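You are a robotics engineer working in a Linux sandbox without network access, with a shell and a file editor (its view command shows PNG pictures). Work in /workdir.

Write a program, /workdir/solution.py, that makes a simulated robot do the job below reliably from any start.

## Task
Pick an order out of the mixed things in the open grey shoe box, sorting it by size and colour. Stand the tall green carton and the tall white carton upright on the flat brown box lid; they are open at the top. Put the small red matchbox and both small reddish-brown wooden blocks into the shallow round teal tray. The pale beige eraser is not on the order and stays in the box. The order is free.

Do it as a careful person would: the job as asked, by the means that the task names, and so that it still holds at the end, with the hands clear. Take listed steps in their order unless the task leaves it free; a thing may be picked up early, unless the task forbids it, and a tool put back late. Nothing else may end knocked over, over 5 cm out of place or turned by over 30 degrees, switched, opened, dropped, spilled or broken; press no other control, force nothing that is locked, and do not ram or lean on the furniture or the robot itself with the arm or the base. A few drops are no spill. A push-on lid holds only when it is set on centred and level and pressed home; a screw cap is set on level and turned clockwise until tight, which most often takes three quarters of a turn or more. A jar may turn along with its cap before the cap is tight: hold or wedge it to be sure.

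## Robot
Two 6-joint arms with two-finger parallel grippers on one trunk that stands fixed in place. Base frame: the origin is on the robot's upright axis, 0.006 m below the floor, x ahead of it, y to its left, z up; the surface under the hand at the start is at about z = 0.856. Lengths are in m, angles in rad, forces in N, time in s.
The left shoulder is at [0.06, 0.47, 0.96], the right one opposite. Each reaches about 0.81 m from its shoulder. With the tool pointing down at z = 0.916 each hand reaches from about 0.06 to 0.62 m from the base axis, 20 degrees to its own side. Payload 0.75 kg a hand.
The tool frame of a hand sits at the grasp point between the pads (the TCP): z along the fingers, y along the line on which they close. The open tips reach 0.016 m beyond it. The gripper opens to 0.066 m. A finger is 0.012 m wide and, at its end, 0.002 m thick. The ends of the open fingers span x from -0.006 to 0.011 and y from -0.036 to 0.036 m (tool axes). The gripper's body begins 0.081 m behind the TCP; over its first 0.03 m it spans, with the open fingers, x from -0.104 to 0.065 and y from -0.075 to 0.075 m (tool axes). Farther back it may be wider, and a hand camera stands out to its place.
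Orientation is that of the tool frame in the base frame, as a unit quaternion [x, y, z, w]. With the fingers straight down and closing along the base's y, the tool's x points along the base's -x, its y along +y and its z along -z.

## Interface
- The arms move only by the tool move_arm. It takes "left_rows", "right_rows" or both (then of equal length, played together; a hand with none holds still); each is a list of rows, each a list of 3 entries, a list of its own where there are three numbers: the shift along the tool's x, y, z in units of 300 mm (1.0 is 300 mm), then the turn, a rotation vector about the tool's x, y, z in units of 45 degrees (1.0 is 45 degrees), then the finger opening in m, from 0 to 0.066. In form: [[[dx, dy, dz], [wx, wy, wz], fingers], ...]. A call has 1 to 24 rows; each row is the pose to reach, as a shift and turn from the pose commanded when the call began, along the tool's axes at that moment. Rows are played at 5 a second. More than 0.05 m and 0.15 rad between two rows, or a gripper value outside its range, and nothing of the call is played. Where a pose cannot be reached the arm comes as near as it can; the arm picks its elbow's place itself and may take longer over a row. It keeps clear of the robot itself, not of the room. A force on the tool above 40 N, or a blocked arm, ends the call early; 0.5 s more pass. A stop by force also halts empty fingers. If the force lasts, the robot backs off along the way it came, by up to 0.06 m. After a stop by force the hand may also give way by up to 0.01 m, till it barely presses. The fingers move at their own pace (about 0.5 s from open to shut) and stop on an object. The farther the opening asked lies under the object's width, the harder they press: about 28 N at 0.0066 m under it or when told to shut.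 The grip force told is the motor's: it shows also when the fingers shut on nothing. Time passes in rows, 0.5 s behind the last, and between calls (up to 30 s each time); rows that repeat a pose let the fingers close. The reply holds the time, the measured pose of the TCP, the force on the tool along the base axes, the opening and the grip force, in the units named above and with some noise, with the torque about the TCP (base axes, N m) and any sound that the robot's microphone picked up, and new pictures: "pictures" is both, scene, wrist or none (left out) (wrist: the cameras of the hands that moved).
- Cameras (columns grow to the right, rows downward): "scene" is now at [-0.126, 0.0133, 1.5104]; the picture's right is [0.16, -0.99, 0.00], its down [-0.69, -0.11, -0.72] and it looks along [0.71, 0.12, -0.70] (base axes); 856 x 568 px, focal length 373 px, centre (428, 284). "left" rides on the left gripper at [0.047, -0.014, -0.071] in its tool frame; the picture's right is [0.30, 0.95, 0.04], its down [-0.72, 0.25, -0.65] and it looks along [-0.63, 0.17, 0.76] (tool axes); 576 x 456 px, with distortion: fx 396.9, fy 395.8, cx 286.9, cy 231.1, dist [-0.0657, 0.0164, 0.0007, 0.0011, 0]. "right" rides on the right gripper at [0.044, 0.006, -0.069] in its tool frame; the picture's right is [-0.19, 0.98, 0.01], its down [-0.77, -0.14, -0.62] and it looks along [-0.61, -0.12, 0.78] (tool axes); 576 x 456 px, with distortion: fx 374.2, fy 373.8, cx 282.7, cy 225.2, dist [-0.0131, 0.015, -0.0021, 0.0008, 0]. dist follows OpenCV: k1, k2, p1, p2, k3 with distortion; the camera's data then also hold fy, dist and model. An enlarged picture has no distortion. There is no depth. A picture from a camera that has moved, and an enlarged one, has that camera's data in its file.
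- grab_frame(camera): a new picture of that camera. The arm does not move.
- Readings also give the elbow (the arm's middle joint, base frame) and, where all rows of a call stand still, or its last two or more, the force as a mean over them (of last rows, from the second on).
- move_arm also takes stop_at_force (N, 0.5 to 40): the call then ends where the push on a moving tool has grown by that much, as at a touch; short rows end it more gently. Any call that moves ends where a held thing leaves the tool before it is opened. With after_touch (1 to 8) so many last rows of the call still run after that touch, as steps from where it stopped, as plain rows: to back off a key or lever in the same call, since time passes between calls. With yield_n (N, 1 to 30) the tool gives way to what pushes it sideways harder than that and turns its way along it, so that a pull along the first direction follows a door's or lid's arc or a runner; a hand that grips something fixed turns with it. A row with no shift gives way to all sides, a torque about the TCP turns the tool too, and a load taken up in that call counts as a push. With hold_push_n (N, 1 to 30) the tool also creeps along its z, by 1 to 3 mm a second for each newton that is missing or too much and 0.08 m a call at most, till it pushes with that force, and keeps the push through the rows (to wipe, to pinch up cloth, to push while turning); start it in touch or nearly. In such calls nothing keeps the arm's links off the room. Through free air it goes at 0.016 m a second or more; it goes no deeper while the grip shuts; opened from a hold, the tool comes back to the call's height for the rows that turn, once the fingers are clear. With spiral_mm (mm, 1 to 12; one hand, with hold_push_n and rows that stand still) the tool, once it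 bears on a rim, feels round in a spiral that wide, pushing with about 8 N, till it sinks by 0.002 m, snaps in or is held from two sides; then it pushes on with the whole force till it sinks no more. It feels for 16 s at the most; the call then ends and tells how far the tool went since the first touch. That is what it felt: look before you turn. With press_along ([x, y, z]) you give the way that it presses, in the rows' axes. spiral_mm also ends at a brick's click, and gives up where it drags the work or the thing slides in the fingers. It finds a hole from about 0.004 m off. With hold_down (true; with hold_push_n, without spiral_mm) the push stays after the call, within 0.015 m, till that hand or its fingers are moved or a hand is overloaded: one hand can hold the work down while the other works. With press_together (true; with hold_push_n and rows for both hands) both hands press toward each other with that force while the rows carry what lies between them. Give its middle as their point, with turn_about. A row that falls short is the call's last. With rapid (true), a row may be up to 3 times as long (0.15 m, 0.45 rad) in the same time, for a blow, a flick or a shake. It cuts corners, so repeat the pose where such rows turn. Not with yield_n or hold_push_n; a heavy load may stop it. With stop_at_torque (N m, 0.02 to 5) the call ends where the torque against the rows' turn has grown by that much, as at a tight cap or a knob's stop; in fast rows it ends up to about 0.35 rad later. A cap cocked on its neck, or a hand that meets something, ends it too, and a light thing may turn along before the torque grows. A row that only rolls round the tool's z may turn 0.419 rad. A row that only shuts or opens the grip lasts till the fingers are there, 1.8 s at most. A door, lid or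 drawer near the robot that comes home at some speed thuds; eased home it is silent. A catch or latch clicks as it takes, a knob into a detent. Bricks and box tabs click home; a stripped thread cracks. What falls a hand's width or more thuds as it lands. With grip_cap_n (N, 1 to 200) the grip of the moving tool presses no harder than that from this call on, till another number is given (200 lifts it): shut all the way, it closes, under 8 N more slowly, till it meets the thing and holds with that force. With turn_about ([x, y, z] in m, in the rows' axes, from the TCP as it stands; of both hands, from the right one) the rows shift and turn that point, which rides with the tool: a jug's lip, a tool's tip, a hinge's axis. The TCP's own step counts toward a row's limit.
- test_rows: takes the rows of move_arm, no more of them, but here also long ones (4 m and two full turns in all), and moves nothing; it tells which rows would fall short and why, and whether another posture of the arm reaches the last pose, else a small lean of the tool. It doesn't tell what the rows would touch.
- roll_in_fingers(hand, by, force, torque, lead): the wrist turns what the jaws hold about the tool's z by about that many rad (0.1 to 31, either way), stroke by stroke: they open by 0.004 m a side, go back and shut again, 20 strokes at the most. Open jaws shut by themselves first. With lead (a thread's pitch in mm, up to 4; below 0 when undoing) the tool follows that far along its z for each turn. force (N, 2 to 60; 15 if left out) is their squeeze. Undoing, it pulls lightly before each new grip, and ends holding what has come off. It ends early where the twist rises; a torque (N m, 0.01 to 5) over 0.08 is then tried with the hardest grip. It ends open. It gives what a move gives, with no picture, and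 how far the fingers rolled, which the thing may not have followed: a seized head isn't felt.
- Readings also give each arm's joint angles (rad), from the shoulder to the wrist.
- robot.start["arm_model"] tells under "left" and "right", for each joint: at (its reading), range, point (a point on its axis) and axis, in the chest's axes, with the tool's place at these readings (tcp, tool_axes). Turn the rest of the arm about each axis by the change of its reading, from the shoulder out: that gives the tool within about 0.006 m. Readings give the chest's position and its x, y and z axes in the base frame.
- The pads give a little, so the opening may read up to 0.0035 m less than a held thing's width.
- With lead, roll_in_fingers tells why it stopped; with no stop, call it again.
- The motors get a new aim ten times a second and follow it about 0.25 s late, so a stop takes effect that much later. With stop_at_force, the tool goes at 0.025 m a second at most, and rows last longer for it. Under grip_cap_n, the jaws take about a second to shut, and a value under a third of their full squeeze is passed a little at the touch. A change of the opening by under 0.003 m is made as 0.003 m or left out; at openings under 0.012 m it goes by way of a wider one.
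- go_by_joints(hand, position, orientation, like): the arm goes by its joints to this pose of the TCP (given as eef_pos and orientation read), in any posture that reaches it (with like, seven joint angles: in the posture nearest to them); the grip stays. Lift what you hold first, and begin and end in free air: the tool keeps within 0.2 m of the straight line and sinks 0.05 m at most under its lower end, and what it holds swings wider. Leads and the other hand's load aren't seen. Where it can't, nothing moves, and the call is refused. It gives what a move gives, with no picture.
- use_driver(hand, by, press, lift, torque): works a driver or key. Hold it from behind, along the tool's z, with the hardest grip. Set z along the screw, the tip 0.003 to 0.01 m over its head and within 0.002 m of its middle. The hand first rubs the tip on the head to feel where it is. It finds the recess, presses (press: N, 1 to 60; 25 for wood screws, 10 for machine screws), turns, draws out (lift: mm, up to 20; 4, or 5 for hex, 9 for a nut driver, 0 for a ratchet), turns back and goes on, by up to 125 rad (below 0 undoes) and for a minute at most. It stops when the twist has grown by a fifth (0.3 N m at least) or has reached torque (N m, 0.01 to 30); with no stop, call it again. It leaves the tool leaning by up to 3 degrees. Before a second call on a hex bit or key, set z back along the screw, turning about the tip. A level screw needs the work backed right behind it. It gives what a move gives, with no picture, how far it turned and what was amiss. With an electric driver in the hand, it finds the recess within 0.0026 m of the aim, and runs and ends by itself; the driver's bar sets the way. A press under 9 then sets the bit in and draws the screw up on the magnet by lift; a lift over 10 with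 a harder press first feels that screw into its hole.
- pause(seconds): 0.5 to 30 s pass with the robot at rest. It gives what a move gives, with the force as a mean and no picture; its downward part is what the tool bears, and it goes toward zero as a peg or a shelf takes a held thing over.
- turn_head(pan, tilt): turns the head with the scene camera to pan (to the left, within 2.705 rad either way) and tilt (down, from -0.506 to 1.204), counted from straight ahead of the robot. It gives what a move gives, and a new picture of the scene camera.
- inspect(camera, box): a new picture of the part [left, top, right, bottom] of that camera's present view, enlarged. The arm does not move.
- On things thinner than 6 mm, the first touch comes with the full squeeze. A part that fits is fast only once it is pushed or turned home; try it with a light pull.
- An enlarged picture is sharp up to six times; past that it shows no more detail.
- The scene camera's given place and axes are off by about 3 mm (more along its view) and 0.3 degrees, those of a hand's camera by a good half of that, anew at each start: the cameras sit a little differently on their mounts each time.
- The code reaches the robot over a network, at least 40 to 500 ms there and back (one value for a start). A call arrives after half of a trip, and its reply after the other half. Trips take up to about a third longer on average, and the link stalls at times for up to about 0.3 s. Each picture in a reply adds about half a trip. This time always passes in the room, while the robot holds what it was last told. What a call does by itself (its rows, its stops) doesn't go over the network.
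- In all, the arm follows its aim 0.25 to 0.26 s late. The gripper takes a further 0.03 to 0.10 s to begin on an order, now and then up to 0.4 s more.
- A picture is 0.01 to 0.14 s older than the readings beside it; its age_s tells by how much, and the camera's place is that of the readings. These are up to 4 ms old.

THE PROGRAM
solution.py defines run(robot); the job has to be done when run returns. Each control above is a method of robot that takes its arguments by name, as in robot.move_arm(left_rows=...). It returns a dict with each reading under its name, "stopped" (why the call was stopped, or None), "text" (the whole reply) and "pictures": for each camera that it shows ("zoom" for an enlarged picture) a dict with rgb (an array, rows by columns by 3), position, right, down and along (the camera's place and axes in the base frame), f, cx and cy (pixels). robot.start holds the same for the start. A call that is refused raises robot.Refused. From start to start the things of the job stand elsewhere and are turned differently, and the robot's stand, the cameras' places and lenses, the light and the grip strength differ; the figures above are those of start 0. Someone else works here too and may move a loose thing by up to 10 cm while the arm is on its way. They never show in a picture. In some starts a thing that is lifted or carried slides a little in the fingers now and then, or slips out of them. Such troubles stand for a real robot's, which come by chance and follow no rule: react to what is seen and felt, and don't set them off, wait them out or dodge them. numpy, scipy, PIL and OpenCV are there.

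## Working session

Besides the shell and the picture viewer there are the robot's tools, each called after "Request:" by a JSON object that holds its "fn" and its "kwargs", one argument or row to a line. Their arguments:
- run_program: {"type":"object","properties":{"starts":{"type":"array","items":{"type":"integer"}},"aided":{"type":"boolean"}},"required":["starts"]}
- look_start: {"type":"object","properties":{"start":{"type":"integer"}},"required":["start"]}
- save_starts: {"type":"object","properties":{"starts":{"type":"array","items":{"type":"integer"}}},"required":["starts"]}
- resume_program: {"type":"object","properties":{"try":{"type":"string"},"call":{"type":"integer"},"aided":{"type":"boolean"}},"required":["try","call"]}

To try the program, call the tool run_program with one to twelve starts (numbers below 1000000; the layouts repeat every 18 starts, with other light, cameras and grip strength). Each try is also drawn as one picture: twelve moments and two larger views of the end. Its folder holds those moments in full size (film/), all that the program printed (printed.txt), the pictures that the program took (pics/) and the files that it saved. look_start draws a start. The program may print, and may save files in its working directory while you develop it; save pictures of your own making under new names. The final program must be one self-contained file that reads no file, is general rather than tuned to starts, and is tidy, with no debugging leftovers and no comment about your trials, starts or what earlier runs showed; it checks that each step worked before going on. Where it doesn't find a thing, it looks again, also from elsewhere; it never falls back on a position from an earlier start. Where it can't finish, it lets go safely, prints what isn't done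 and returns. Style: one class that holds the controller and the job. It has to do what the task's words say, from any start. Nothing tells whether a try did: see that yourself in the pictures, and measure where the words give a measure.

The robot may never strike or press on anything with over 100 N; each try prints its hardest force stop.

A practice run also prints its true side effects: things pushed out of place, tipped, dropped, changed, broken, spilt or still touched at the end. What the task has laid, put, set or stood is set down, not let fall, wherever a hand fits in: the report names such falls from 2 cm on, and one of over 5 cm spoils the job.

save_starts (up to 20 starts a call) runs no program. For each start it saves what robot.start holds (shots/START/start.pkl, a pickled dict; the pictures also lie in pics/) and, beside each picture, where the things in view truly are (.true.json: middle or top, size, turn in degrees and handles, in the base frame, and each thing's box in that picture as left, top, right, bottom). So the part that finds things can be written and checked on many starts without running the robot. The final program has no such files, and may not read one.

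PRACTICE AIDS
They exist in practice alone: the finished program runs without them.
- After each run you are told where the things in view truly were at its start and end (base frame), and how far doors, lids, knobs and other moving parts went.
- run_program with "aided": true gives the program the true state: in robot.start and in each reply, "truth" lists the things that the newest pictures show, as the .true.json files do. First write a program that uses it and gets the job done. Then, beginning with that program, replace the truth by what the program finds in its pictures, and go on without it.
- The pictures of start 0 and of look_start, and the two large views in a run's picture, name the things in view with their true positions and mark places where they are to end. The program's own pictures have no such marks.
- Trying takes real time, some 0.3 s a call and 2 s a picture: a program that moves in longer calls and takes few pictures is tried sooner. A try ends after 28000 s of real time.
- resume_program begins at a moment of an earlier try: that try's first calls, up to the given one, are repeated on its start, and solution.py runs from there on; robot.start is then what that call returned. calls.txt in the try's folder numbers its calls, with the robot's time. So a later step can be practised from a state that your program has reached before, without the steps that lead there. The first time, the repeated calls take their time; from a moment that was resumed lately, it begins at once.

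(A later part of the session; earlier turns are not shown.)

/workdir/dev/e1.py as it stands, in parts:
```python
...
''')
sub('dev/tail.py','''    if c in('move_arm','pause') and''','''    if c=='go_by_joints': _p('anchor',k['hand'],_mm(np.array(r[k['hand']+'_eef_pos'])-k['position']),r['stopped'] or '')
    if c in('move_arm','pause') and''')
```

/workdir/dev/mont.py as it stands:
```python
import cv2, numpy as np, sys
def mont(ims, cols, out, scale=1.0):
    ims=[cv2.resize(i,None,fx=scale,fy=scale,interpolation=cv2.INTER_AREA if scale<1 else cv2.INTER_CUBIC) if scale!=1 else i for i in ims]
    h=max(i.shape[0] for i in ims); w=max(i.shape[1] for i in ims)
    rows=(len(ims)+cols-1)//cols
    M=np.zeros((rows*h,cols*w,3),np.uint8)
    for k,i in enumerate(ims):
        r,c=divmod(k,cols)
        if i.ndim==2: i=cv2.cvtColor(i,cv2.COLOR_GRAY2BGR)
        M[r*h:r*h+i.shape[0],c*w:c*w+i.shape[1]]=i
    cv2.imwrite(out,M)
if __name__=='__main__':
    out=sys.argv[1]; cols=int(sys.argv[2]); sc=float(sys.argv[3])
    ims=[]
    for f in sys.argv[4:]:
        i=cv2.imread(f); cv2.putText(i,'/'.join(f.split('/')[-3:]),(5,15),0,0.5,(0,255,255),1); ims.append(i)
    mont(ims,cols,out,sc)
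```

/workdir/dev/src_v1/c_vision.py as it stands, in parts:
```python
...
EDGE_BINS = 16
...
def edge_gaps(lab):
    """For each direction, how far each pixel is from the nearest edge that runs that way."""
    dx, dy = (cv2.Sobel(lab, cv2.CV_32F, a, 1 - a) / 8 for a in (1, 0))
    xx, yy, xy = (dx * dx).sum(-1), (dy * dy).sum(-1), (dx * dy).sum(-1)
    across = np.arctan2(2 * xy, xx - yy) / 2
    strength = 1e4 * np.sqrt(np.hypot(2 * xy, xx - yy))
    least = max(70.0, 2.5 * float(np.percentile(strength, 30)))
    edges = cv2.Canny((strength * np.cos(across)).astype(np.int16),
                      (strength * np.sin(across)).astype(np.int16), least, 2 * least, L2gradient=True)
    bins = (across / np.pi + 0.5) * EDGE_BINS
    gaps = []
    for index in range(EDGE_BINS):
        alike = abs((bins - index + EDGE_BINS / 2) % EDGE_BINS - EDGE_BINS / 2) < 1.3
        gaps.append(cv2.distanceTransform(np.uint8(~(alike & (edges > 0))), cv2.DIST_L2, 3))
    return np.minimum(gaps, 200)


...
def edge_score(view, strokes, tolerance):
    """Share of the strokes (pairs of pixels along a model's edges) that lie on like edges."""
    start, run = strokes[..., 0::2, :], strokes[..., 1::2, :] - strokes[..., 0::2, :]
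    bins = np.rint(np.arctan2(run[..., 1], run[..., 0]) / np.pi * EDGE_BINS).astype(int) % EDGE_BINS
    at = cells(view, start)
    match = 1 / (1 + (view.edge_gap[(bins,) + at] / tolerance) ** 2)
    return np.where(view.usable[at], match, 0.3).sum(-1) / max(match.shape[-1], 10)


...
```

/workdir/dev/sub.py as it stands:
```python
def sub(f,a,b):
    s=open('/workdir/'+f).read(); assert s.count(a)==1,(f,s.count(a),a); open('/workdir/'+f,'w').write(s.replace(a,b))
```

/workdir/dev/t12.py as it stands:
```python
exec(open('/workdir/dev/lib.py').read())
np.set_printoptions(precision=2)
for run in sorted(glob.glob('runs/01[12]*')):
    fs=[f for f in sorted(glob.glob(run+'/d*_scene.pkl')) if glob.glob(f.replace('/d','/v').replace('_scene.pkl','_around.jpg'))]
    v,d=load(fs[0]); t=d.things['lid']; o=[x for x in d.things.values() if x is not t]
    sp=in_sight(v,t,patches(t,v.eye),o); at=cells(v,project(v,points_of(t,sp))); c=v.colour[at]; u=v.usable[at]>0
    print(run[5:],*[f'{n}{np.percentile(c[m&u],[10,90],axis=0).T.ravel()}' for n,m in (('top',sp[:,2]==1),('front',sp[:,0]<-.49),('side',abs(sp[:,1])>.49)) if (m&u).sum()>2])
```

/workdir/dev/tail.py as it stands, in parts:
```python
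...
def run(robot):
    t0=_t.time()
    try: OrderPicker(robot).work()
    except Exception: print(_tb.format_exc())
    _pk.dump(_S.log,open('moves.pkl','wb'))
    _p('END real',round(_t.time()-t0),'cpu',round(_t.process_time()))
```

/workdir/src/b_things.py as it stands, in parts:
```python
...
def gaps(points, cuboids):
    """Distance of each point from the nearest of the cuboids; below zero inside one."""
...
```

Request:
{"fn": "run_program", "kwargs": {
  "starts": [85,72,78,82,88,73,77,79,80,81,84,87]
}}

```text
start 85: the program ran to its end; ended at 391 s after 186 calls; force stops 0; side effects: none; picture: runs/015_start85/film.png
truly, at the start (base frame, m): pasta box middle [0.472, 0.123, 0.952], turned -175.0 degrees; box lid middle [0.436, 0.348, 0.863], turned -85.0 degrees; fragrant rice box middle [0.474, 0.044, 0.934], turned -169.0 degrees; matchbox middle [0.484, -0.055, 0.857], turned 125.0 degrees; teal lid top [0.486, -0.373, 0.85], turned -179.0 degrees; cedar block middle [0.528, -0.018, 0.859], turned 109.0 degrees; cedar block middle [0.421, -0.058, 0.859], turned -86.0 degrees; shoe box middle [0.472, 0.008, 0.906], turned -85.0 degrees; suede eraser middle [0.527, -0.108, 0.86], turned -85.0 degrees; tub lid middle [0.486, -0.373, 0.856], turned -179.0 degrees
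truly, at the end (base frame, m): pasta box middle [0.432, 0.403, 0.983], turned -175.0 degrees; box lid middle [0.436, 0.348, 0.863], turned -85.0 degrees; fragrant rice box middle [0.442, 0.291, 0.965], turned -154.0 degrees; matchbox middle [0.468, -0.419, 0.857], turned 155.0 degrees; teal lid top [0.486, -0.379, 0.85], turned -179.0 degrees; cedar block middle [0.534, -0.383, 0.859], turned 139.0 degrees; cedar block middle [0.47, -0.348, 0.859], turned -115.0 degrees; tub lid middle [0.486, -0.379, 0.856], turned -179.0 degrees
truly, parts that move: shoe tongue turns from 0 (shut) to 60 (open) degrees: -1.1 at the start, -1.1 to 0.1 on the way, -1.1 at the end; left table drawer slides from 0 (shut) to 320 (open) mm: 0 at the start, 0 to 0 on the way, 0 at the end; right eyelet flap turns from 0 (shut) to 95 (open) degrees: -0.4 at the start, -0.4 to -0.4 on the way, -0.4 at the end; shoe tongue turns from 0 (shut) to 60 (open) degrees: -1.1 at the start, -1.1 to -1.1 on the way, -1.1 at the end; shoe tongue turns from 0 (shut) to 60 (open) degrees: -0.3 at the start, -0.3 to -0.3 on the way, -0.3 at the end; shoe tongue turns from 0 (shut) to 60 (open) degrees: 0.1 at the start, 0.1 to 0.1 on the way, 0.1 at the end; shoe tongue turns from 0 (shut) to 60 (open) degrees: 0 at the start, 0 to 0 on the way, 0 at the end; left eyelet flap turns from 0 (shut) to 95 (open) degrees: -0.6 at the start, -0.6 to -0.6 on the way, -0.6 at the end
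[186] The order is complete.

start 72: the program ran to its end; ended at 430 s after 189 calls; force stops 0; side effects: none; picture: runs/015_start72/film.png
truly, at the start (base frame, m): pasta box middle [0.447, 0.14, 0.949], turned 8.0 degrees; box lid middle [0.448, 0.361, 0.874], turned -94.0 degrees; fragrant rice box middle [0.437, 0.067, 0.947], turned -176.0 degrees; matchbox middle [0.439, -0.022, 0.867], turned -76.0 degrees; teal lid top [0.433, -0.334, 0.86], turned -173.0 degrees; cedar block middle [0.509, -0.015, 0.869], turned 140.0 degrees; shoe box middle [0.432, 0.027, 0.916], turned -94.0 degrees; suede eraser middle [0.469, -0.096, 0.87], turned -94.0 degrees; tub lid middle [0.433, -0.334, 0.866], turned -173.0 degrees
truly, at the end (base frame, m): pasta box middle [0.453, 0.414, 0.98], turned 23.0 degrees; box lid middle [0.449, 0.361, 0.874], turned -94.0 degrees; fragrant rice box middle [0.448, 0.3, 0.978], turned -162.0 degrees; matchbox middle [0.472, -0.347, 0.867], turned -114.0 degrees; teal lid top [0.428, -0.346, 0.86], turned -173.0 degrees; cedar block middle [0.411, -0.307, 0.87], turned 153.0 degrees; cedar block middle [0.41, -0.382, 0.87], turned 79.0 degrees; tub lid middle [0.428, -0.346, 0.866], turned -173.0 degrees; serving spoon middle [0.607, -0.347, 0.922], turned -92.0 degrees; mesh scourer middle [0.609, -0.473, 0.901]; steel bowl middle [0.689, -0.379, 0.982], turned -94.0 degrees; table spoon middle [0.623, -0.33, 0.879], turned -95.0 degrees
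truly, parts that move: right table drawer slides from 0 (shut) to 320 (open) mm: 0 at the start, 0 to 0 on the way, 0 at the end; shoe tongue turns from 0 (shut) to 60 (open) degrees: -1.1 at the start, -1.1 to 0.1 on the way, -1.1 at the end; left table drawer slides from 0 (shut) to 320 (open) mm: 0 at the start, 0 to 0 on the way, 0 at the end; right eyelet flap turns from 0 (shut) to 95 (open) degrees: -0.4 at the start, -0.4 to -0.4 on the way, -0.4 at the end; shoe tongue turns from 0 (shut) to 60 (open) degrees: -1.1 at the start, -1.1 to -1.1 on the way, -1.1 at the end; shoe tongue turns from 0 (shut) to 60 (open) degrees: -0.3 at the start, -0.3 to -0.3 on the way, -0.3 at the end; shoe tongue turns from 0 (shut) to 60 (open) degrees: 0.1 at the start, 0.1 to 0.1 on the way, 0.1 at the end; shoe tongue turns from 0 (shut) to 60 (open) degrees: 0 at the start, 0 to 0 on the way, 0 at the end
[189] The order is complete.

start 78: the program did not end by itself; ended at 115 s after 51 calls; force stops 0; side effects: none; picture: runs/015_start78/film.png
truly, at the start (base frame, m): pasta box middle [0.368, 0.021, 0.944], turned -168.0 degrees; box lid middle [0.344, 0.24, 0.869], turned -84.0 degrees; fragrant rice box middle [0.388, -0.057, 0.935], turned -172.0 degrees; matchbox middle [0.334, -0.138, 0.862], turned 96.0 degrees; teal lid top [0.437, -0.455, 0.855], turned -5.0 degrees; cedar block middle [0.46, -0.113, 0.866], turned -80.0 degrees; cedar block middle [0.393, -0.131, 0.866], turned 156.0 degrees; shoe box middle [0.384, -0.092, 0.912], turned -84.0 degrees; suede eraser middle [0.442, -0.207, 0.865], turned -84.0 degrees; tub lid middle [0.437, -0.455, 0.862], turned -5.0 degrees; left table drawer middle [0.424, 0.091, 0.751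], slid to 0.0 (shut 0.0, open 0.32); left sneaker's shoelace middle [0.633, 0.032, 0.88]; serving spoon middle [0.621, -0.431, 0.918], turned -82.0 degrees; drinking glass middle [0.692, -0.328, 0.907], turned -84.0 degrees; lace end middle [0.676, -0.14, 0.908]; steel bowl middle [0.707, -0.448, 0.978], turned -84.0 degrees
truly, at the end (base frame, m): pasta box middle [0.346, 0.3, 0.975], turned -168.0 degrees; box lid middle [0.344, 0.24, 0.869], turned -84.0 degrees; fragrant rice box middle [0.388, -0.057, 0.935], turned -172.0 degrees; matchbox middle [0.334, -0.138, 0.862], turned 96.0 degrees; teal lid top [0.437, -0.455, 0.855], turned -5.0 degrees; cedar block middle [0.46, -0.113, 0.866], turned -80.0 degrees; cedar block middle [0.394, -0.131, 0.866], turned 156.0 degrees; tub lid middle [0.437, -0.455, 0.862], turned -5.0 degrees; serving spoon middle [0.621, -0.431, 0.918], turned -82.0 degrees; suede eraser middle [0.442, -0.207, 0.865], turned -84.0 degrees; steel bowl middle [0.707, -0.448, 0.978], turned -84.0 degrees; mesh scourer middle [0.644, -0.555, 0.897]; lace end middle [0.673, 0.422, 0.924]; shoe tongue middle [0.707, 0.404, 0.978], turned to 0.1 degrees (shut 0.0, open 60.0); table spoon middle [0.634, -0.411, 0.875], turned -85.0 degrees; lace end middle [0.681, 0.376, 0.923]
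truly, parts that move: left table drawer slides from 0 (shut) to 320 (open) mm: 0 at the start, 0 to 0 on the way, 0 at the end; shoe tongue turns from 0 (shut) to 60 (open) degrees: -1.1 at the start, -1.1 to 0.1 on the way, 0.1 at the end; right eyelet flap turns from 0 (shut) to 95 (open) degrees: -0.4 at the start, -0.4 to -0.4 on the way, -0.4 at the end

start 82: the program ran to its end; ended at 487 s after 211 calls; force stops 0; side effects: none; picture: runs/015_start82/film.png
truly, at the start (base frame, m): pasta box middle [0.4, 0.042, 0.953], turned 179.0 degrees; box lid middle [0.37, 0.259, 0.869], turned -87.0 degrees; fragrant rice box middle [0.4, -0.041, 0.945], turned 172.0 degrees; matchbox middle [0.402, -0.114, 0.862], turned -114.0 degrees; teal lid top [0.412, -0.372, 0.855], turned -104.0 degrees; cedar block middle [0.468, -0.116, 0.865], turned -12.0 degrees; cedar block middle [0.339, -0.127, 0.865], turned 85.0 degrees; shoe box middle [0.395, -0.075, 0.911], turned -87.0 degrees; suede eraser middle [0.447, -0.192, 0.865], turned -87.0 degrees; tub lid middle [0.412, -0.372, 0.862], turned -104.0 degrees
truly, at the end (base frame, m): pasta box middle [0.371, 0.313, 0.984], turned 177.0 degrees; box lid middle [0.37, 0.26, 0.869], turned -86.0 degrees; fragrant rice box middle [0.375, 0.204, 0.976], turned -177.0 degrees; matchbox middle [0.388, -0.338, 0.862], turned -129.0 degrees; teal lid top [0.414, -0.372, 0.855], turned -104.0 degrees; cedar block middle [0.454, -0.373, 0.865], turned -12.0 degrees; cedar block middle [0.395, -0.412, 0.865], turned -20.0 degrees; tub lid middle [0.414, -0.372, 0.862], turned -104.0 degrees; serving spoon middle [0.615, -0.424, 0.918], turned -85.0 degrees; mesh scourer middle [0.633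, -0.549, 0.896]; steel bowl middle [0.7, -0.445, 0.977], turned -87.0 degrees; table spoon middle [0.629, -0.405, 0.874], turned -87.0 degrees; fork middle [0.64, -0.397, 0.873], turned 94.0 degrees
truly, parts that move: upper cupboard door turns from 0 (shut) to 105 (open) degrees: 0 at the start, 0 to 0 on the way, 0 at the end; shoe tongue turns from 0 (shut) to 60 (open) degrees: -1.1 at the start, -1.1 to 0.1 on the way, -1.1 at the end; right eyelet flap turns from 0 (shut) to 95 (open) degrees: -0.4 at the start, -0.4 to -0.4 on the way, -0.4 at the end; left table drawer slides from 0 (shut) to 320 (open) mm: 0 at the start, 0 to 0 on the way, 0 at the end; shoe tongue turns from 0 (shut) to 60 (open) degrees: -1.1 at the start, -1.1 to -1.1 on the way, -1.1 at the end; shoe tongue turns from 0 (shut) to 60 (open) degrees: -0.2 at the start, -0.2 to -0.2 on the way, -0.2 at the end; shoe tongue turns from 0 (shut) to 60 (open) degrees: 0.1 at the start, 0.1 to 0.1 on the way, 0.1 at the end; shoe tongue turns from 0 (shut) to 60 (open) degrees: 0 at the start, 0 to 0 on the way, 0 at the end
[211] The order is complete.

start 88: the program ran to its end; ended at 457 s after 214 calls; force stops 0; side effects: none; picture: runs/015_start88/film.png
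truly, at the start (base frame, m): pasta box middle [0.402, 0.031, 0.942], turned 177.0 degrees; box lid middle [0.375, 0.246, 0.866], turned -87.0 degrees; fragrant rice box middle [0.405, -0.05, 0.933], turned -165.0 degrees; matchbox middle [0.472, -0.133, 0.859], turned -8.0 degrees; teal lid top [0.423, -0.426, 0.852], turned -108.0 degrees; cedar block middle [0.411, -0.144, 0.863], turned -72.0 degrees; cedar block middle [0.348, -0.155, 0.863], turned -87.0 degrees; shoe box middle [0.4, -0.088, 0.908], turned -87.0 degrees; suede eraser middle [0.453, -0.205, 0.862], turned -87.0 degrees; tub lid middle [0.423, -0.426, 0.859], turned -108.0 degrees; left table drawer middle [0.448, 0.093, 0.748], slid to 0.0 (shut 0.0, open 0.32); serving spoon middle [0.621, -0.437, 0.915], turned -85.0 degrees; left sneaker's shoelace middle [0.667, 0.013, 0.876]; drinking glass middle [0.697, -0.338, 0.903], turned -87.0 degrees
truly, at the end (base frame, m): pasta box middle [0.374, 0.3, 0.973], turned 177.0 degrees; box lid middle [0.375, 0.246, 0.866], turned -87.0 degrees; fragrant rice box middle [0.378, 0.189, 0.964], turned -165.0 degrees; matchbox middle [0.47, -0.429, 0.859], turned -8.0 degrees; teal lid top [0.425, -0.426, 0.852], turned -108.0 degrees; cedar block middle [0.409, -0.469, 0.863], turned -57.0 degrees; cedar block middle [0.411, -0.397, 0.863], turned -132.0 degrees; tub lid middle [0.425, -0.426, 0.859], turned -108.0 degrees; serving spoon middle [0.621, -0.437, 0.915], turned -85.0 degrees; steel bowl middle [0.706, -0.458, 0.974], turned -87.0 degrees; suede eraser middle [0.449, -0.209, 0.862], turned -87.0 degrees; mesh scourer middle [0.639, -0.562, 0.893]
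truly, parts that move: left table drawer slides from 0 (shut) to 320 (open) mm: 0 at the start, 0 to 0 on the way, 0 at the end; shoe tongue turns from 0 (shut) to 60 (open) degrees: -1.1 at the start, -1.1 to 0.1 on the way, -1.1 at the end; right eyelet flap turns from 0 (shut) to 95 (open) degrees: -0.4 at the start, -0.4 to -0.4 on the way, -0.4 at the end; shoe tongue turns from 0 (shut) to 60 (open) degrees: -1.1 at the start, -1.1 to -1.1 on the way, -1.1 at the end; shoe tongue turns from 0 (shut) to 60 (open) degrees: -0.2 at the start, -0.2 to -0.2 on the way, -0.2 at the end; shoe tongue turns from 0 (shut) to 60 (open) degrees: 0.1 at the start, 0.1 to 0.1 on the way, 0.1 at the end; shoe tongue turns from 0 (shut) to 60 (open) degrees: 0 at the start, 0 to 0 on the way, 0 at the end; left eyelet flap turns from 0 (shut) to 95 (open) degrees: -0.6 at the start, -0.6 to -0.6 on the way, -0.6 at the end
[214] The order is complete.

start 73: the program ran to its end; ended at 433 s after 188 calls; force stops 0; side effects: none; picture: runs/015_start73/film.png
truly, at the start (base frame, m): pasta box middle [0.376, 0.097, 0.945], turned -8.0 degrees; box lid middle [0.378, 0.311, 0.869], turned -94.0 degrees; fragrant rice box middle [0.36, 0.012, 0.946], turned 3.0 degrees; matchbox middle [0.431, -0.054, 0.862], turned -145.0 degrees; teal lid top [0.362, -0.369, 0.855], turned -19.0 degrees; cedar block middle [0.375, -0.068, 0.866], turned 91.0 degrees; cedar block middle [0.307, -0.075, 0.866], turned 81.0 degrees; shoe box middle [0.361, -0.026, 0.912], turned -93.0 degrees; suede eraser middle [0.399, -0.149, 0.865], turned -93.0 degrees; tub lid middle [0.362, -0.369, 0.862], turned -19.0 degrees; left table drawer middle [0.431, 0.148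, 0.751], slid to 0.0 (shut 0.0, open 0.32); left sneaker's shoelace middle [0.627, 0.038, 0.88]; lace end middle [0.641, -0.121, 0.908]; shoe tongue middle [0.667, -0.103, 0.945], turned to -1.1 degrees (shut 0.0, open 60.0); drinking glass middle [0.626, -0.31, 0.906], turned -93.0 degrees; serving spoon middle [0.539, -0.399, 0.918], turned -91.0 degrees
truly, at the end (base frame, m): pasta box middle [0.383, 0.367, 0.976], turned 7.0 degrees; box lid middle [0.378, 0.311, 0.869], turned -94.0 degrees; fragrant rice box middle [0.375, 0.257, 0.977], turned 3.0 degrees; matchbox middle [0.343, -0.402, 0.862], turned -105.0 degrees; teal lid top [0.365, -0.36, 0.855], turned -20.0 degrees; cedar block middle [0.412, -0.362, 0.866], turned 75.0 degrees; cedar block middle [0.347, -0.333, 0.866], turned 81.0 degrees; serving spoon middle [0.539, -0.399, 0.918], turned -91.0 degrees; tub lid middle [0.365, -0.36, 0.862], turned -20.0 degrees; steel bowl middle [0.621, -0.43, 0.977], turned -93.0 degrees; mesh scourer middle [0.541, -0.525, 0.897]; table spoon middle [0.555, -0.382, 0.874], turned -94.0 degrees; fork middle [0.567, -0.375, 0.873], turned 87.0 degrees; plastic salad plate middle [0.687, -0.476, 0.967], turned -93.0 degrees; wooden stirring paddle middle [0.627, -0.359, 0.917], turned -93.0 degrees; drinking glass middle [0.626, -0.31, 0.906], turned -93.0 degrees
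truly, parts that move: left table drawer slides from 0 (shut) to 320 (open) mm: 0 at the start, 0 to 0 on the way, 0 at the end; shoe tongue turns from 0 (shut) to 60 (open) degrees: -1.1 at the start, -1.1 to 0.1 on the way, -1.1 at the end; left eyelet flap turns from 0 (shut) to 95 (open) degrees: -0.6 at the start, -0.6 to -0.6 on the way, -0.6 at the end; right eyelet flap turns from 0 (shut) to 95 (open) degrees: -0.4 at the start, -0.4 to -0.4 on the way, -0.4 at the end; shoe tongue turns from 0 (shut) to 60 (open) degrees: -1.1 at the start, -1.1 to -1.1 on the way, -1.1 at the end; shoe tongue turns from 0 (shut) to 60 (open) degrees: -1.1 at the start, -1.1 to -1.1 on the way, -1.1 at the end; right table drawer slides from 0 (shut) to 320 (open) mm: 0 at the start, 0 to 0 on the way, 0 at the end
[188] The order is complete.

start 77: the program ran to its end; ended at 403 s after 183 calls; force stops 0; side effects: none; picture: runs/015_start77/film.png
truly, at the start (base frame, m): pasta box middle [0.361, 0.084, 0.934], turned -175.0 degrees; box lid middle [0.338, 0.301, 0.859], turned -85.0 degrees; fragrant rice box middle [0.376, -0.001, 0.933], turned 5.0 degrees; matchbox middle [0.445, -0.082, 0.852], turned -138.0 degrees; teal lid top [0.376, -0.363, 0.845], turned 32.0 degrees; cedar block middle [0.326, -0.097, 0.855], turned 118.0 degrees; cedar block middle [0.379, -0.075, 0.855], turned 75.0 degrees; shoe box middle [0.37, -0.036, 0.902], turned -85.0 degrees; suede eraser middle [0.425, -0.152, 0.855], turned -85.0 degrees; tub lid middle [0.376, -0.363, 0.852], turned 32.0 degrees; left table drawer middle [0.415, 0.146, 0.741], slid to 0.0 (shut 0.0, open 0.32); left sneaker's shoelace middle [0.614, 0.073, 0.87]; lace end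 middle [0.661, -0.091, 0.898]; shoe tongue middle [0.684, -0.07, 0.935], turned to -1.1 degrees (shut 0.0, open 60.0)
truly, at the end (base frame, m): pasta box middle [0.336, 0.358, 0.965], turned -175.0 degrees; box lid middle [0.338, 0.301, 0.859], turned -85.0 degrees; fragrant rice box middle [0.34, 0.243, 0.964], turned 4.0 degrees; matchbox middle [0.356, -0.397, 0.852], turned -101.0 degrees; teal lid top [0.371, -0.352, 0.845], turned 29.0 degrees; cedar block middle [0.36, -0.322, 0.855], turned 85.0 degrees; cedar block middle [0.419, -0.36, 0.855], turned 118.0 degrees; tub lid middle [0.371, -0.352, 0.852], turned 29.0 degrees; serving spoon middle [0.598, -0.381, 0.908], turned -83.0 degrees; mesh scourer middle [0.619, -0.505, 0.887]; steel bowl middle [0.684, -0.4, 0.968], turned -85.0 degrees; table spoon middle [0.612, -0.361, 0.865], turned -86.0 degrees; shoe tongue middle [0.706, 0.452, 0.968], turned to 0.1 degrees (shut 0.0, open 60.0); lace end middle [0.672, 0.471, 0.914]; plastic tumbler middle [0.686, -0.4, 0.924], turned -85.0 degrees; lace end middle [0.679, 0.425, 0.913]
truly, parts that move: left table drawer slides from 0 (shut) to 320 (open) mm: 0 at the start, 0 to 0 on the way, 0 at the end; shoe tongue turns from 0 (shut) to 60 (open) degrees: -1.1 at the start, -1.1 to 0.1 on the way, 0.1 at the end; shoe tongue turns from 0 (shut) to 60 (open) degrees: 0.1 at the start, 0.1 to 0.1 on the way, 0.1 at the end; shoe tongue turns from 0 (shut) to 60 (open) degrees: -1.1 at the start, -1.1 to -1.1 on the way, -1.1 at the end; right eyelet flap turns from 0 (shut) to 95 (open) degrees: -0.4 at the start, -0.4 to -0.4 on the way, -0.4 at the end; shoe tongue turns from 0 (shut) to 60 (open) degrees: 0 at the start, 0 to 0 on the way, 0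 at the end; left eyelet flap turns from 0 (shut) to 95 (open) degrees: -0.6 at the start, -0.6 to -0.6 on the way, -0.6 at the end; shoe tongue turns from 0 (shut) to 60 (open) degrees: -0.3 at the start, -0.3 to -0.3 on the way, -0.3 at the end
[183] The order is complete.

start 79: the program ran to its end; ended at 466 s after 223 calls; force stops 0; side effects: none; picture: runs/015_start79/film.png
truly, at the start (base frame, m): pasta box middle [0.339, 0.015, 0.961], turned 174.0 degrees; box lid middle [0.343, 0.237, 0.872], turned -93.0 degrees; fragrant rice box middle [0.346, -0.071, 0.946], turned -179.0 degrees; matchbox middle [0.34, -0.131, 0.866], turned 179.0 degrees; teal lid top [0.358, -0.432, 0.858], turned -167.0 degrees; cedar block middle [0.407, -0.153, 0.868], turned 107.0 degrees; cedar block middle [0.284, -0.154, 0.868], turned 97.0 degrees; shoe box middle [0.336, -0.105, 0.915], turned -91.0 degrees; suede eraser middle [0.377, -0.226, 0.868], turned -91.0 degrees; tub lid middle [0.358, -0.432, 0.865], turned -167.0 degrees; lace end middle [0.618, -0.19, 0.911]; shoe tongue middle [0.644, -0.172, 0.948], turned to -1.1 degrees (shut 0.0, open 60.0); left table drawer middle [0.399, 0.071, 0.754], slid to 0.0 (shut 0.0, open 0.32); drinking glass middle [0.61, -0.379, 0.909], turned -92.0 degrees; left sneaker's shoelace middle [0.596, -0.031, 0.882]; lace end middle [0.664, -0.133, 0.907]
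truly, at the end (base frame, m): pasta box middle [0.349, 0.292, 0.992], turned 174.0 degrees; box lid middle [0.344, 0.237, 0.872], turned -93.0 degrees; fragrant rice box middle [0.343, 0.178, 0.977], turned -179.0 degrees; matchbox middle [0.396, -0.431, 0.866], turned 148.0 degrees; teal lid top [0.355, -0.431, 0.858], turned -168.0 degrees; cedar block middle [0.336, -0.466, 0.868], turned 153.0 degrees; cedar block middle [0.332, -0.396, 0.868], turned 67.0 degrees; serving spoon middle [0.525, -0.472, 0.921], turned -89.0 degrees; tub lid middle [0.355, -0.431, 0.865], turned -168.0 degrees; steel bowl middle [0.609, -0.5, 0.981], turned -91.0 degrees; mesh scourer middle [0.533, -0.598, 0.9]; table spoon middle [0.541, -0.454, 0.877], turned -92.0 degrees; wooden stirring paddle middle [0.612, -0.428, 0.92], turned -91.0 degrees; drinking glass middle [0.61, -0.379, 0.909], turned -92.0 degrees; suede eraser middle [0.378, -0.232, 0.868], turned -92.0 degrees; plastic salad plate middle [0.677, -0.544, 0.97], turned -91.0 degrees
truly, parts that move: shoe tongue turns from 0 (shut) to 60 (open) degrees: -1.1 at the start, -1.1 to 0.1 on the way, -1.1 at the end; left table drawer slides from 0 (shut) to 320 (open) mm: 0 at the start, 0 to 0 on the way, 0 at the end; shoe tongue turns from 0 (shut) to 60 (open) degrees: -1.1 at the start, -1.1 to -1.1 on the way, -1.1 at the end; right eyelet flap turns from 0 (shut) to 95 (open) degrees: -0.4 at the start, -0.4 to -0.4 on the way, -0.4 at the end; shoe tongue turns from 0 (shut) to 60 (open) degrees: -0.3 at the start, -0.3 to -0.3 on the way, -0.3 at the end; shoe tongue turns from 0 (shut) to 60 (open) degrees: -1.1 at the start, -1.1 to -1.1 on the way, -1.1 at the end; left eyelet flap turns from 0 (shut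) to 95 (open) degrees: -0.6 at the start, -0.6 to -0.6 on the way, -0.6 at the end; right table drawer slides from 0 (shut) to 320 (open) mm: 0 at the start, 0 to 0 on the way, 0 at the end
[223] The order is complete.

start 80: the program ran to its end; ended at 555 s after 218 calls; force stops 0; side effects: none; picture: runs/015_start80/film.png
truly, at the start (base frame, m): pasta box middle [0.42, 0.125, 0.952], turned -13.0 degrees; box lid middle [0.442, 0.354, 0.864], turned -94.0 degrees; fragrant rice box middle [0.414, 0.048, 0.929], turned 160.0 degrees; matchbox middle [0.355, -0.018, 0.857], turned 78.0 degrees; teal lid top [0.397, -0.364, 0.85], turned -175.0 degrees; cedar block middle [0.412, -0.036, 0.86], turned -158.0 degrees; cedar block middle [0.484, -0.017, 0.86], turned 123.0 degrees; shoe box middle [0.41, 0.01, 0.906], turned -96.0 degrees; suede eraser middle [0.443, -0.114, 0.86], turned -96.0 degrees; tub lid middle [0.397, -0.364, 0.857], turned -175.0 degrees
truly, at the end (base frame, m): pasta box middle [0.451, 0.405, 0.982], turned 16.0 degrees; box lid middle [0.443, 0.354, 0.864], turned -94.0 degrees; fragrant rice box middle [0.443, 0.263, 0.959], turned 175.0 degrees; matchbox middle [0.382, -0.398, 0.857], turned 134.0 degrees; teal lid top [0.399, -0.358, 0.85], turned -177.0 degrees; cedar block middle [0.441, -0.357, 0.86], turned -129.0 degrees; cedar block middle [0.38, -0.322, 0.86], turned 85.0 degrees; serving spoon middle [0.573, -0.369, 0.913], turned -94.0 degrees; tub lid middle [0.399, -0.358, 0.857], turned -177.0 degrees; mesh scourer middle [0.571, -0.495, 0.891]; steel bowl middle [0.654, -0.403, 0.972], turned -96.0 degrees; right table drawer middle [0.427, -0.417, 0.746], slid to 0.0 (shut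 0.0, open 0.32); plastic salad plate middle [0.718, -0.452, 0.962], turned -96.0 degrees
truly, parts that move: right table drawer slides from 0 (shut) to 320 (open) mm: 0 at the start, 0 to 0 on the way, 0 at the end; shoe tongue turns from 0 (shut) to 60 (open) degrees: -1.1 at the start, -1.1 to 0.1 on the way, -1.1 at the end; left table drawer slides from 0 (shut) to 320 (open) mm: 0 at the start, 0 to 0 on the way, 0 at the end; right eyelet flap turns from 0 (shut) to 95 (open) degrees: -0.4 at the start, -0.4 to -0.4 on the way, -0.4 at the end; shoe tongue turns from 0 (shut) to 60 (open) degrees: 0.1 at the start, 0.1 to 0.1 on the way, 0.1 at the end; shoe tongue turns from 0 (shut) to 60 (open) degrees: 0 at the start, 0 to 0 on the way, 0 at the end; left eyelet flap turns from 0 (shut) to 95 (open) degrees: -0.6 at the start, -0.6 to -0.6 on the way, -0.6 at the end; shoe tongue turns from 0 (shut) to 60 (open) degrees: -1.1 at the start, -1.1 to -1.1 on the way, -1.1 at the end
[122] Setback: the matchbox is not where it was
[168] Setback: the matchbox is not where it was
[178] Setback: the matchbox is not where it was
[218] The order is complete.

start 81: the program ran to its end; ended at 396 s after 180 calls; force stops 0; side effects: none; picture: runs/015_start81/film.png
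truly, at the start (base frame, m): pasta box middle [0.387, 0.129, 0.944], turned -178.0 degrees; box lid middle [0.35, 0.34, 0.861], turned -83.0 degrees; fragrant rice box middle [0.395, 0.041, 0.929], turned -160.0 degrees; matchbox middle [0.346, -0.039, 0.855], turned 97.0 degrees; teal lid top [0.448, -0.403, 0.847], turned -127.0 degrees; cedar block middle [0.471, -0.038, 0.857], turned 162.0 degrees; cedar block middle [0.405, -0.054, 0.857], turned 64.0 degrees; shoe box middle [0.396, 0.008, 0.904], turned -83.0 degrees; suede eraser middle [0.455, -0.106, 0.857], turned -83.0 degrees; tub lid middle [0.448, -0.403, 0.854], turned -127.0 degrees; lace end middle [0.688, -0.036, 0.9]
truly, at the end (base frame, m): pasta box middle [0.352, 0.396, 0.975], turned -163.0 degrees; box lid middle [0.351, 0.34, 0.861], turned -83.0 degrees; fragrant rice box middle [0.362, 0.285, 0.96], turned -161.0 degrees; matchbox middle [0.429, -0.365, 0.855], turned 68.0 degrees; teal lid top [0.449, -0.403, 0.847], turned -127.0 degrees; cedar block middle [0.431, -0.439, 0.857], turned 132.0 degrees; cedar block middle [0.492, -0.402, 0.857], turned 34.0 degrees; tub lid middle [0.449, -0.403, 0.854], turned -127.0 degrees; serving spoon middle [0.637, -0.328, 0.91], turned -81.0 degrees; shoe tongue middle [0.711, 0.509, 0.97], turned to 0.1 degrees (shut 0.0, open 60.0); lace end middle [0.677, 0.526, 0.916]; lace end middle [0.686, 0.48, 0.915]; mesh scourer middle [0.662, -0.451, 0.889]
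truly, parts that move: shoe tongue turns from 0 (shut) to 60 (open) degrees: 0.1 at the start, -1.1 to 0.1 on the way, 0.1 at the end; right eyelet flap turns from 0 (shut) to 95 (open) degrees: -0.4 at the start, -0.4 to -0.4 on the way, -0.4 at the end; left eyelet flap turns from 0 (shut) to 95 (open) degrees: -0.5 at the start, -0.5 to -0.5 on the way, -0.5 at the end; left table drawer slides from 0 (shut) to 320 (open) mm: 0 at the start, 0 to 0 on the way, 0 at the end; shoe tongue turns from 0 (shut) to 60 (open) degrees: -1.1 at the start, -1.1 to -1.1 on the way, -1.1 at the end; shoe tongue turns from 0 (shut) to 60 (open) degrees: -0.3 at the start, -0.3 to -0.3 on the way, -0.3 at the end; shoe tongue turns from 0 (shut) to 60 (open) degrees: 0.1 at the start, 0.1 to 0.1 on the way, 0.1 at the end; shoe tongue turns from 0 (shut) to 60 (open) degrees: 0 at the start, 0 to 0 on the way, 0 at the end
[180] The order is complete.

start 84: the program ran to its end; ended at 496 s after 217 calls; force stops 0; side effects: none; picture: runs/015_start84/film.png
truly, at the start (base frame, m): pasta box middle [0.337, 0.027, 0.944], turned -177.0 degrees; box lid middle [0.32, 0.233, 0.865], turned -89.0 degrees; fragrant rice box middle [0.34, -0.07, 0.934], turned 11.0 degrees; matchbox middle [0.333, -0.158, 0.858], turned -95.0 degrees; teal lid top [0.318, -0.442, 0.851], turned 24.0 degrees; cedar block middle [0.393, -0.128, 0.862], turned 177.0 degrees; cedar block middle [0.274, -0.157, 0.862], turned 87.0 degrees; shoe box middle [0.329, -0.101, 0.908], turned -89.0 degrees; suede eraser middle [0.375, -0.221, 0.861], turned -89.0 degrees; left table drawer middle [0.385, 0.077, 0.747], slid to 0.0 (shut 0.0, open 0.32); tub lid middle [0.318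, -0.442, 0.858], turned 24.0 degrees; left sneaker's shoelace middle [0.587, 0.0, 0.876]; lace end middle [0.615, -0.176, 0.904]; shoe tongue middle [0.639, -0.156, 0.941], turned to -1.1 degrees (shut 0.0, open 60.0); drinking glass middle [0.613, -0.365, 0.902], turned -89.0 degrees; left eyelet flap middle [0.684, 0.086, 0.914], turned to -1.2 degrees (shut 0.0, open 95.0)
truly, at the end (base frame, m): pasta box middle [0.32, 0.287, 0.974], turned -178.0 degrees; box lid middle [0.32, 0.233, 0.865], turned -89.0 degrees; fragrant rice box middle [0.318, 0.175, 0.964], turned 10.0 degrees; matchbox middle [0.298, -0.415, 0.858], turned -95.0 degrees; teal lid top [0.319, -0.441, 0.851], turned 24.0 degrees; cedar block middle [0.367, -0.444, 0.862], turned 159.0 degrees; cedar block middle [0.3, -0.482, 0.862], turned 13.0 degrees; serving spoon middle [0.533, -0.461, 0.914], turned -87.0 degrees; tub lid middle [0.319, -0.441, 0.858], turned 24.0 degrees; steel bowl middle [0.617, -0.486, 0.974], turned -89.0 degrees; mesh scourer middle [0.545, -0.586, 0.893]; table spoon middle [0.548, -0.442, 0.87], turned -90.0 degrees; suede eraser middle [0.373, -0.233, 0.861], turned -89.0 degrees; wooden stirring paddle middle [0.618, -0.414, 0.913], turned -89.0 degrees; drinking glass middle [0.613, -0.365, 0.902], turned -89.0 degrees; plastic salad plate middle [0.687, -0.527, 0.963], turned -89.0 degrees
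truly, parts that move: left table drawer slides from 0 (shut) to 320 (open) mm: 0 at the start, 0 to 0 on the way, 0 at the end; shoe tongue turns from 0 (shut) to 60 (open) degrees: -1.1 at the start, -1.1 to 0.1 on the way, -1.1 at the end; left eyelet flap turns from 0 (shut) to 95 (open) degrees: -1.2 at the start, -1.2 to -1.2 on the way, -1.2 at the end; shoe tongue turns from 0 (shut) to 60 (open) degrees: -1.1 at the start, -1.1 to -1.1 on the way, -1.1 at the end; shoe tongue turns from 0 (shut) to 60 (open) degrees: 0.1 at the start, 0.1 to 0.1 on the way, 0.1 at the end; right eyelet flap turns from 0 (shut) to 95 (open) degrees: -0.6 at the start, -0.6 to -0.6 on the way, -0.6 at the end; shoe tongue turns from 0 (shut) to 60 (open) degrees: -0.3 at the start, -0.3 to -0.3 on the way, -0.3 at the end; shoe tongue turns from 0 (shut) to 60 (open) degrees: -1.1 at the start, -1.1 to -1.1 on the way, -1.1 at the end
[118] Setback: the block is not where it was
[217] The order is complete.

start 87: the program ran to its end; ended at 413 s after 180 calls; force stops 0; side effects: none; picture: runs/015_start87/film.png
truly, at the start (base frame, m): pasta box middle [0.406, 0.18, 0.957], turned -171.0 degrees; box lid middle [0.378, 0.394, 0.868], turned -87.0 degrees; fragrant rice box middle [0.4, 0.097, 0.943], turned 5.0 degrees; matchbox middle [0.35, 0.017, 0.861], turned 93.0 degrees; teal lid top [0.436, -0.362, 0.854], turned -115.0 degrees; cedar block middle [0.461, 0.022, 0.863], turned -68.0 degrees; cedar block middle [0.403, 0.026, 0.863], turned -84.0 degrees; shoe box middle [0.403, 0.06, 0.91], turned -87.0 degrees; suede eraser middle [0.455, -0.057, 0.864], turned -87.0 degrees; tub lid middle [0.436, -0.362, 0.86], turned -115.0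 degrees; left table drawer middle [0.451, 0.241, 0.75], slid to 0.0 (shut 0.0, open 0.32)
truly, at the end (base frame, m): pasta box middle [0.373, 0.451, 0.987], turned -155.0 degrees; box lid middle [0.378, 0.394, 0.868], turned -87.0 degrees; fragrant rice box middle [0.38, 0.336, 0.973], turned 20.0 degrees; matchbox middle [0.425, -0.401, 0.861], turned 34.0 degrees; teal lid top [0.438, -0.361, 0.854], turned -115.0 degrees; cedar block middle [0.435, -0.328, 0.863], turned -84.0 degrees; cedar block middle [0.491, -0.366, 0.863], turned -129.0 degrees; tub lid middle [0.438, -0.361, 0.86], turned -115.0 degrees; serving spoon middle [0.623, -0.289, 0.916], turned -85.0 degrees; mesh scourer middle [0.641, -0.414, 0.895]
truly, parts that move: left table drawer slides from 0 (shut) to 320 (open) mm: 0 at the start, 0 to 0 on the way, 0 at the end; shoe tongue turns from 0 (shut) to 60 (open) degrees: -1.1 at the start, -1.1 to 0.1 on the way, -1.1 at the end; shoe tongue turns from 0 (shut) to 60 (open) degrees: -1.1 at the start, -1.1 to -1.1 on the way, -1.1 at the end; right eyelet flap turns from 0 (shut) to 95 (open) degrees: -0.4 at the start, -0.4 to -0.4 on the way, -0.4 at the end; shoe tongue turns from 0 (shut) to 60 (open) degrees: -0.3 at the start, -0.3 to -0.3 on the way, -0.3 at the end; shoe tongue turns from 0 (shut) to 60 (open) degrees: 0.1 at the start, 0.1 to 0.1 on the way, 0.1 at the end; shoe tongue turns from 0 (shut) to 60 (open) degrees: 0 at the start, 0 to 0 on the way, 0 at the end; left eyelet flap turns from 0 (shut) to 95 (open) degrees: -0.6 at the start, -0.6 to -0.6 on the way, -0.6 at the end
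[180] The order is complete.
```

```bash
cd /workdir; ls -la --time-style=full-iso runs/015_start78 | cut -c24- | tail -30; cat runs/015_start78/printed.txt | tail -20 | cut -c1-200; tail -8 runs/015_start78/log.txt | cut -c1-200; tail -3 runs/015_start78/calls.txt; free -m; for r in runs/015_*; do echo $r $(tail -1 $r/log.txt); done; cat /sys/fs/cgroup/memory.max /sys/fs/cgroup/memory.peak /sys/fs/cgroup/memory.events 2>/dev/null
```

```text
nt    4096 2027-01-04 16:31:47.308670952 +0000 .
nt    4096 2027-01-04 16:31:05.760668965 +0000 ..
nt     976 1970-01-01 00:00:00.000000000 +0000 calls.txt
nt  798190 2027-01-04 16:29:55.101479818 +0000 d010_scene.pkl
nt  742480 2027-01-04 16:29:57.155529949 +0000 d011_scene.pkl
nt  697040 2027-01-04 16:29:58.676245035 +0000 d012_scene.pkl
nt  800004 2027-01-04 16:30:01.133068386 +0000 d013_scene.pkl
nt  349157 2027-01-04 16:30:05.982482292 +0000 d015_left.pkl
nt  361992 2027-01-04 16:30:09.234658408 +0000 d017_left.pkl
nt  349101 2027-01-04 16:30:25.610129950 +0000 d021_left.pkl
nt  805989 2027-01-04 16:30:59.779316586 +0000 d035_scene.pkl
nt  799651 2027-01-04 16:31:04.481666333 +0000 d037_scene.pkl
nt  800430 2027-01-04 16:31:35.923120484 +0000 d051_scene.pkl
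nt    4096 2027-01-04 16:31:47.300670951 +0000 film
nt 1577898 1970-01-01 00:00:00.000000000 +0000 film.png
nt    2626 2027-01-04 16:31:30.880670166 +0000 log.txt
nt    4096 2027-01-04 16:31:31.784670210 +0000 pics
nt       0 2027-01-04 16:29:39.475455444 +0000 printed.txt
nt   80361 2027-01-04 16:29:39.185008251 +0000 solution.py
nt   76628 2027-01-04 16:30:09.246066705 +0000 v017_cal0.jpg
nt   84063 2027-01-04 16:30:09.256666264 +0000 v017_cal1.jpg
nt   83045 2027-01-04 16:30:26.038483438 +0000 v021_again.jpg
nt  188354 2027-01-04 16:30:59.833903487 +0000 v035_around.jpg
nt  186095 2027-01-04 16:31:04.532668907 +0000 v037_around.jpg
[ 39  88]   l [ 329  303 1032] lag [0 1 0] F [0 0 3] M -0.29 w 58
[ 40  90]   l [ 329  303 1027] lag [-1  1  0] F [-1  0  2] M -0.32 w 58
[ 41  92]   l [ 329  303 1024] lag [-1  1  2] F [-1  1  5] M -0.46 w 58
[ 42  93]   l [ 330  303 1023] lag [0 1 6] F [-5 -2 12] M -0.93 w 58
[ 43  95]   l [ 332  301 1021] lag [ 2 -1  9] F [-4 -4 17] M -0.95 w 58
[ 45  98]   fingers left 0.066 0.066 0.2
[ 46 101]   l [ 331  306 1112] lag [0 1 1] F [ 1 -1 -8] M 0.25 w 66
[ 50 115] anchor left [ 2  0 -6] 
49 113.7 s move_arm
50 114.7 s go_by_joints
51 115.0 s inspect
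               total        used        free      shared  buff/cache   available
Mem:            3984         348        3170          13         691        3635
Swap:              0           0           0
runs/015_start72 [189 421] END real 427 cpu 48
runs/015_start73 [188 424] END real 427 cpu 49
runs/015_start77 [183 394] END real 434 cpu 49
runs/015_start78 [ 50 115] anchor left [ 2 0 -6]
runs/015_start79 [223 460] END real 454 cpu 58
runs/015_start80 [218 549] END real 589 cpu 121
runs/015_start81 [180 389] END real 403 cpu 46
runs/015_start82 [211 480] END real 489 cpu 59
runs/015_start84 [217 488] END real 521 cpu 64
runs/015_start85 [186 385] END real 376 cpu 42
runs/015_start87 [180 404] END real 391 cpu 45
runs/015_start88 [214 451] END real 456 cpu 56
```

```bash
cd /workdir && python3 - <<'E'
import sys; sys.path.insert(0,'dev')
from sub import sub
sub('src/c_vision.py','''    """For each direction, how far each pixel is from the nearest edge that runs that way."""''','''    """For each direction, how far each pixel is from the nearest edge that runs that way, in thirds."""''')
sub('src/c_vision.py','''    gaps = []
    for index in range(EDGE_BINS):
        alike = abs((bins - index + EDGE_BINS / 2) % EDGE_BINS - EDGE_BINS / 2) < 1.3
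        gaps.append(cv2.distanceTransform(np.uint8(~(alike & (edges > 0))), cv2.DIST_L2, 3))
    return np.minimum(gaps, 200)
''','''    maps = []
    for index in range(EDGE_BINS):
        alike = abs((bins - index + EDGE_BINS / 2) % EDGE_BINS - EDGE_BINS / 2) < 1.3
        distances = cv2.distanceTransform(np.uint8(~(alike & (edges > 0))), cv2.DIST_L2, 3)
        maps.append(cv2.convertScaleAbs(distances, alpha=3))
    return np.array(maps)
''')
sub('src/c_vision.py','''(view.edge_gap[(bins,) + at] / tolerance)''','''(view.edge_gap[(bins,) + at] / (3.0 * tolerance))''')
sub('dev/tail.py',"'cpu',round(_t.process_time()))","'cpu',round(_t.process_time()),'MB',__import__('resource').getrusage(0).ru_maxrss>>10)")
E
python3 dev/t12.py | tail -10; grep -v "^\[[ 0-9]*\]   [lr] \|anchor" runs/015_start80/log.txt | awk -F'[][]' '{split($2,a," "); if (a[1]>=112 && a[1]<=195) print}' | cut -c1-200
```

```text
(568, 856, 3)
reloc peak 28 kept 0 rss 175 max 189 1.3s
box peak 24 kept 0 rss 203 max 203 0.4s
tray peak 36 kept 0 rss 203 max 214 0.3s
align peak 60 kept 0 rss 241 max 262 0.2s
plan carton peak 4 kept 0 rss 242 max 262 5.4s
plan small peak 25 kept 0 rss 242 max 262 12.5s
route peak 1 kept 0 rss 242 max 262 0.0s
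outlook peak 2 kept 0 rss 242 max 262 0.0s
small peak 12 kept 0 rss 243 max 262 1.9s
[115 248] around False 0.88 0.79 0.76 0.83 0.84
[116 248] small: block[ 445 -357  852] y53 s[48 29 20] m0.89
[118 256]   align [-1  1  0 -2 -1  0] 0.71
[118 256] small: matchbox[362 -14 852] y78 s[54 31 14] m0.80 block[490 -13 851] y-57 s[47 28 19] m0.75
[118 256] small:
[118 256] PLAN 1.3 right matchbox g1.0 w54/66 [ 90  -5 -16] off[-1  0 21] back[-4  0 46] -> tray[ 383 -323  852] tw0
[122 276]   align [0 0 0 0 0 0] 0.00
[122 276] again matchbox[340 -81 852] y-21 s[54 31 14] m0.46 shift [-21 -68   0]
[122 276] PRINT Setback: the matchbox is not where it was
[127 290] around False 0.88 0.79 0.77 0.82 0.84
[128 290] small: block[ 445 -357  852] y53 s[48 29 19] m0.89
[130 298]   align [-2 -1  1  2 -4  5] 0.74
[130 298] small: matchbox[ 344 -103  852] y77 s[54 31 14] m0.82 block[490 -14 851] y-56 s[48 29 19] m0.75
[130 298] small:
[130 298] PLAN 2.2 right block g1.3 w48/66 [-100    5   32] off[-2 -8 18] back[-5  1 53] -> tray[ 383 -323  852] tw-30
[134 319]   align [0 0 0 0 0 0] 0.00
[134 319] again block[489 -12 851] y-57 s[48 29 19] m0.98 shift [-1  2  0]
[141 331]   fingers right 0 0.0492 9.7
[145 339] around False 0.85 0.80 0.73 0.83 0.85
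[147 342] around False 0.85 0.80 0.54 0.83 0.85
[156 356]   fingers right 0.066 0.066 0.1
[162 371] around False 0.85 0.79 0.88 0.82 0.85
[163 371] small: block[ 445 -352  851] y51 s[48 29 19] m0.87 block[ 383 -316  851] y84 s[48 29 19] m0.81
[165 380]   align [ 0 -1  0  0 -3  2] 0.70
[165 380] small: matchbox[ 344 -102  852] y77 s[54 31 14] m0.78
[165 380] small: eraser[ 448 -110  852] y85 s[54 27 20] m0.63
[165 380] PLAN 9.3 right matchbox g7.1 w31/53 [10 10  0] off[ 3 -1 20] back[ 1 -8 46] -> tray[ 386 -392  851] tw30
[168 407]   align [-2  2  2  3  6  3] 0.88
[168 407] again matchbox[ 366 -159  852] y-5 s[54 31 14] m0.59 shift [ 21 -56   0]
[168 407] PRINT Setback: the matchbox is not where it was
[172 417] around False 0.88 0.79 0.88 0.84 0.86
[173 417] small: block[ 445 -352  851] y51 s[48 29 19] m0.87 block[ 383 -316  851] y85 s[48 29 19] m0.80
[175 426]   align [ 1  0 -1  2 -2 -1] 0.72
[175 426] small: matchbox[ 345 -102  852] y77 s[54 31 14] m0.79
[175 426] small: eraser[ 449 -110  852] y-94 s[54 28 20] m0.61
[175 426] PLAN 9.3 right matchbox g7.2 w31/53 [10 10  0] off[ 3 -1 20] back[ 1 -8 46] -> tray[ 386 -392  851] tw30
[178 457]   align [-1  0 -1  3  2 -2] 0.79
[178 457] again matchbox[ 361 -159  852] y-6 s[54 31 14] m0.58 shift [ 17 -56   0]
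[178 457] PRINT Setback: the matchbox is not where it was
[182 467] around False 0.87 0.80 0.88 0.83 0.86
[183 467] small: block[ 445 -352  851] y52 s[48 29 19] m0.87 block[ 383 -316  851] y85 s[48 29 20] m0.83
[185 476]   align [ 1  0  0  3  0 -2] 0.71
[185 476] small: matchbox[ 345 -102  852] y77 s[54 31 14] m0.78
[185 476] small: eraser[ 448 -111  852] y-94 s[54 27 20] m0.61
[185 476] PLAN 10.7 right matchbox g7.8 w31/44 [170 -15 -24] off[ 1 -3 23] back[  7 -13  43] -> tray[ 386 -392  851] tw60
[187 504]   align [0 0 0 0 0 0] 0.00
[187 504] again matchbox[ 343 -100  852] y78 s[54 31 14] m0.91 shift [-2  3  0]
[194 515]   fingers right 0 0.0328 9.6
```

```bash
cd /workdir && R=runs/015_start80; python3 dev/mont.py /tmp/a.png 2 1.0 $R/v165_small.jpg $R/v168_again.jpg $R/v178_again.jpg $R/v187_again.jpg
```

```text
(no output)
```

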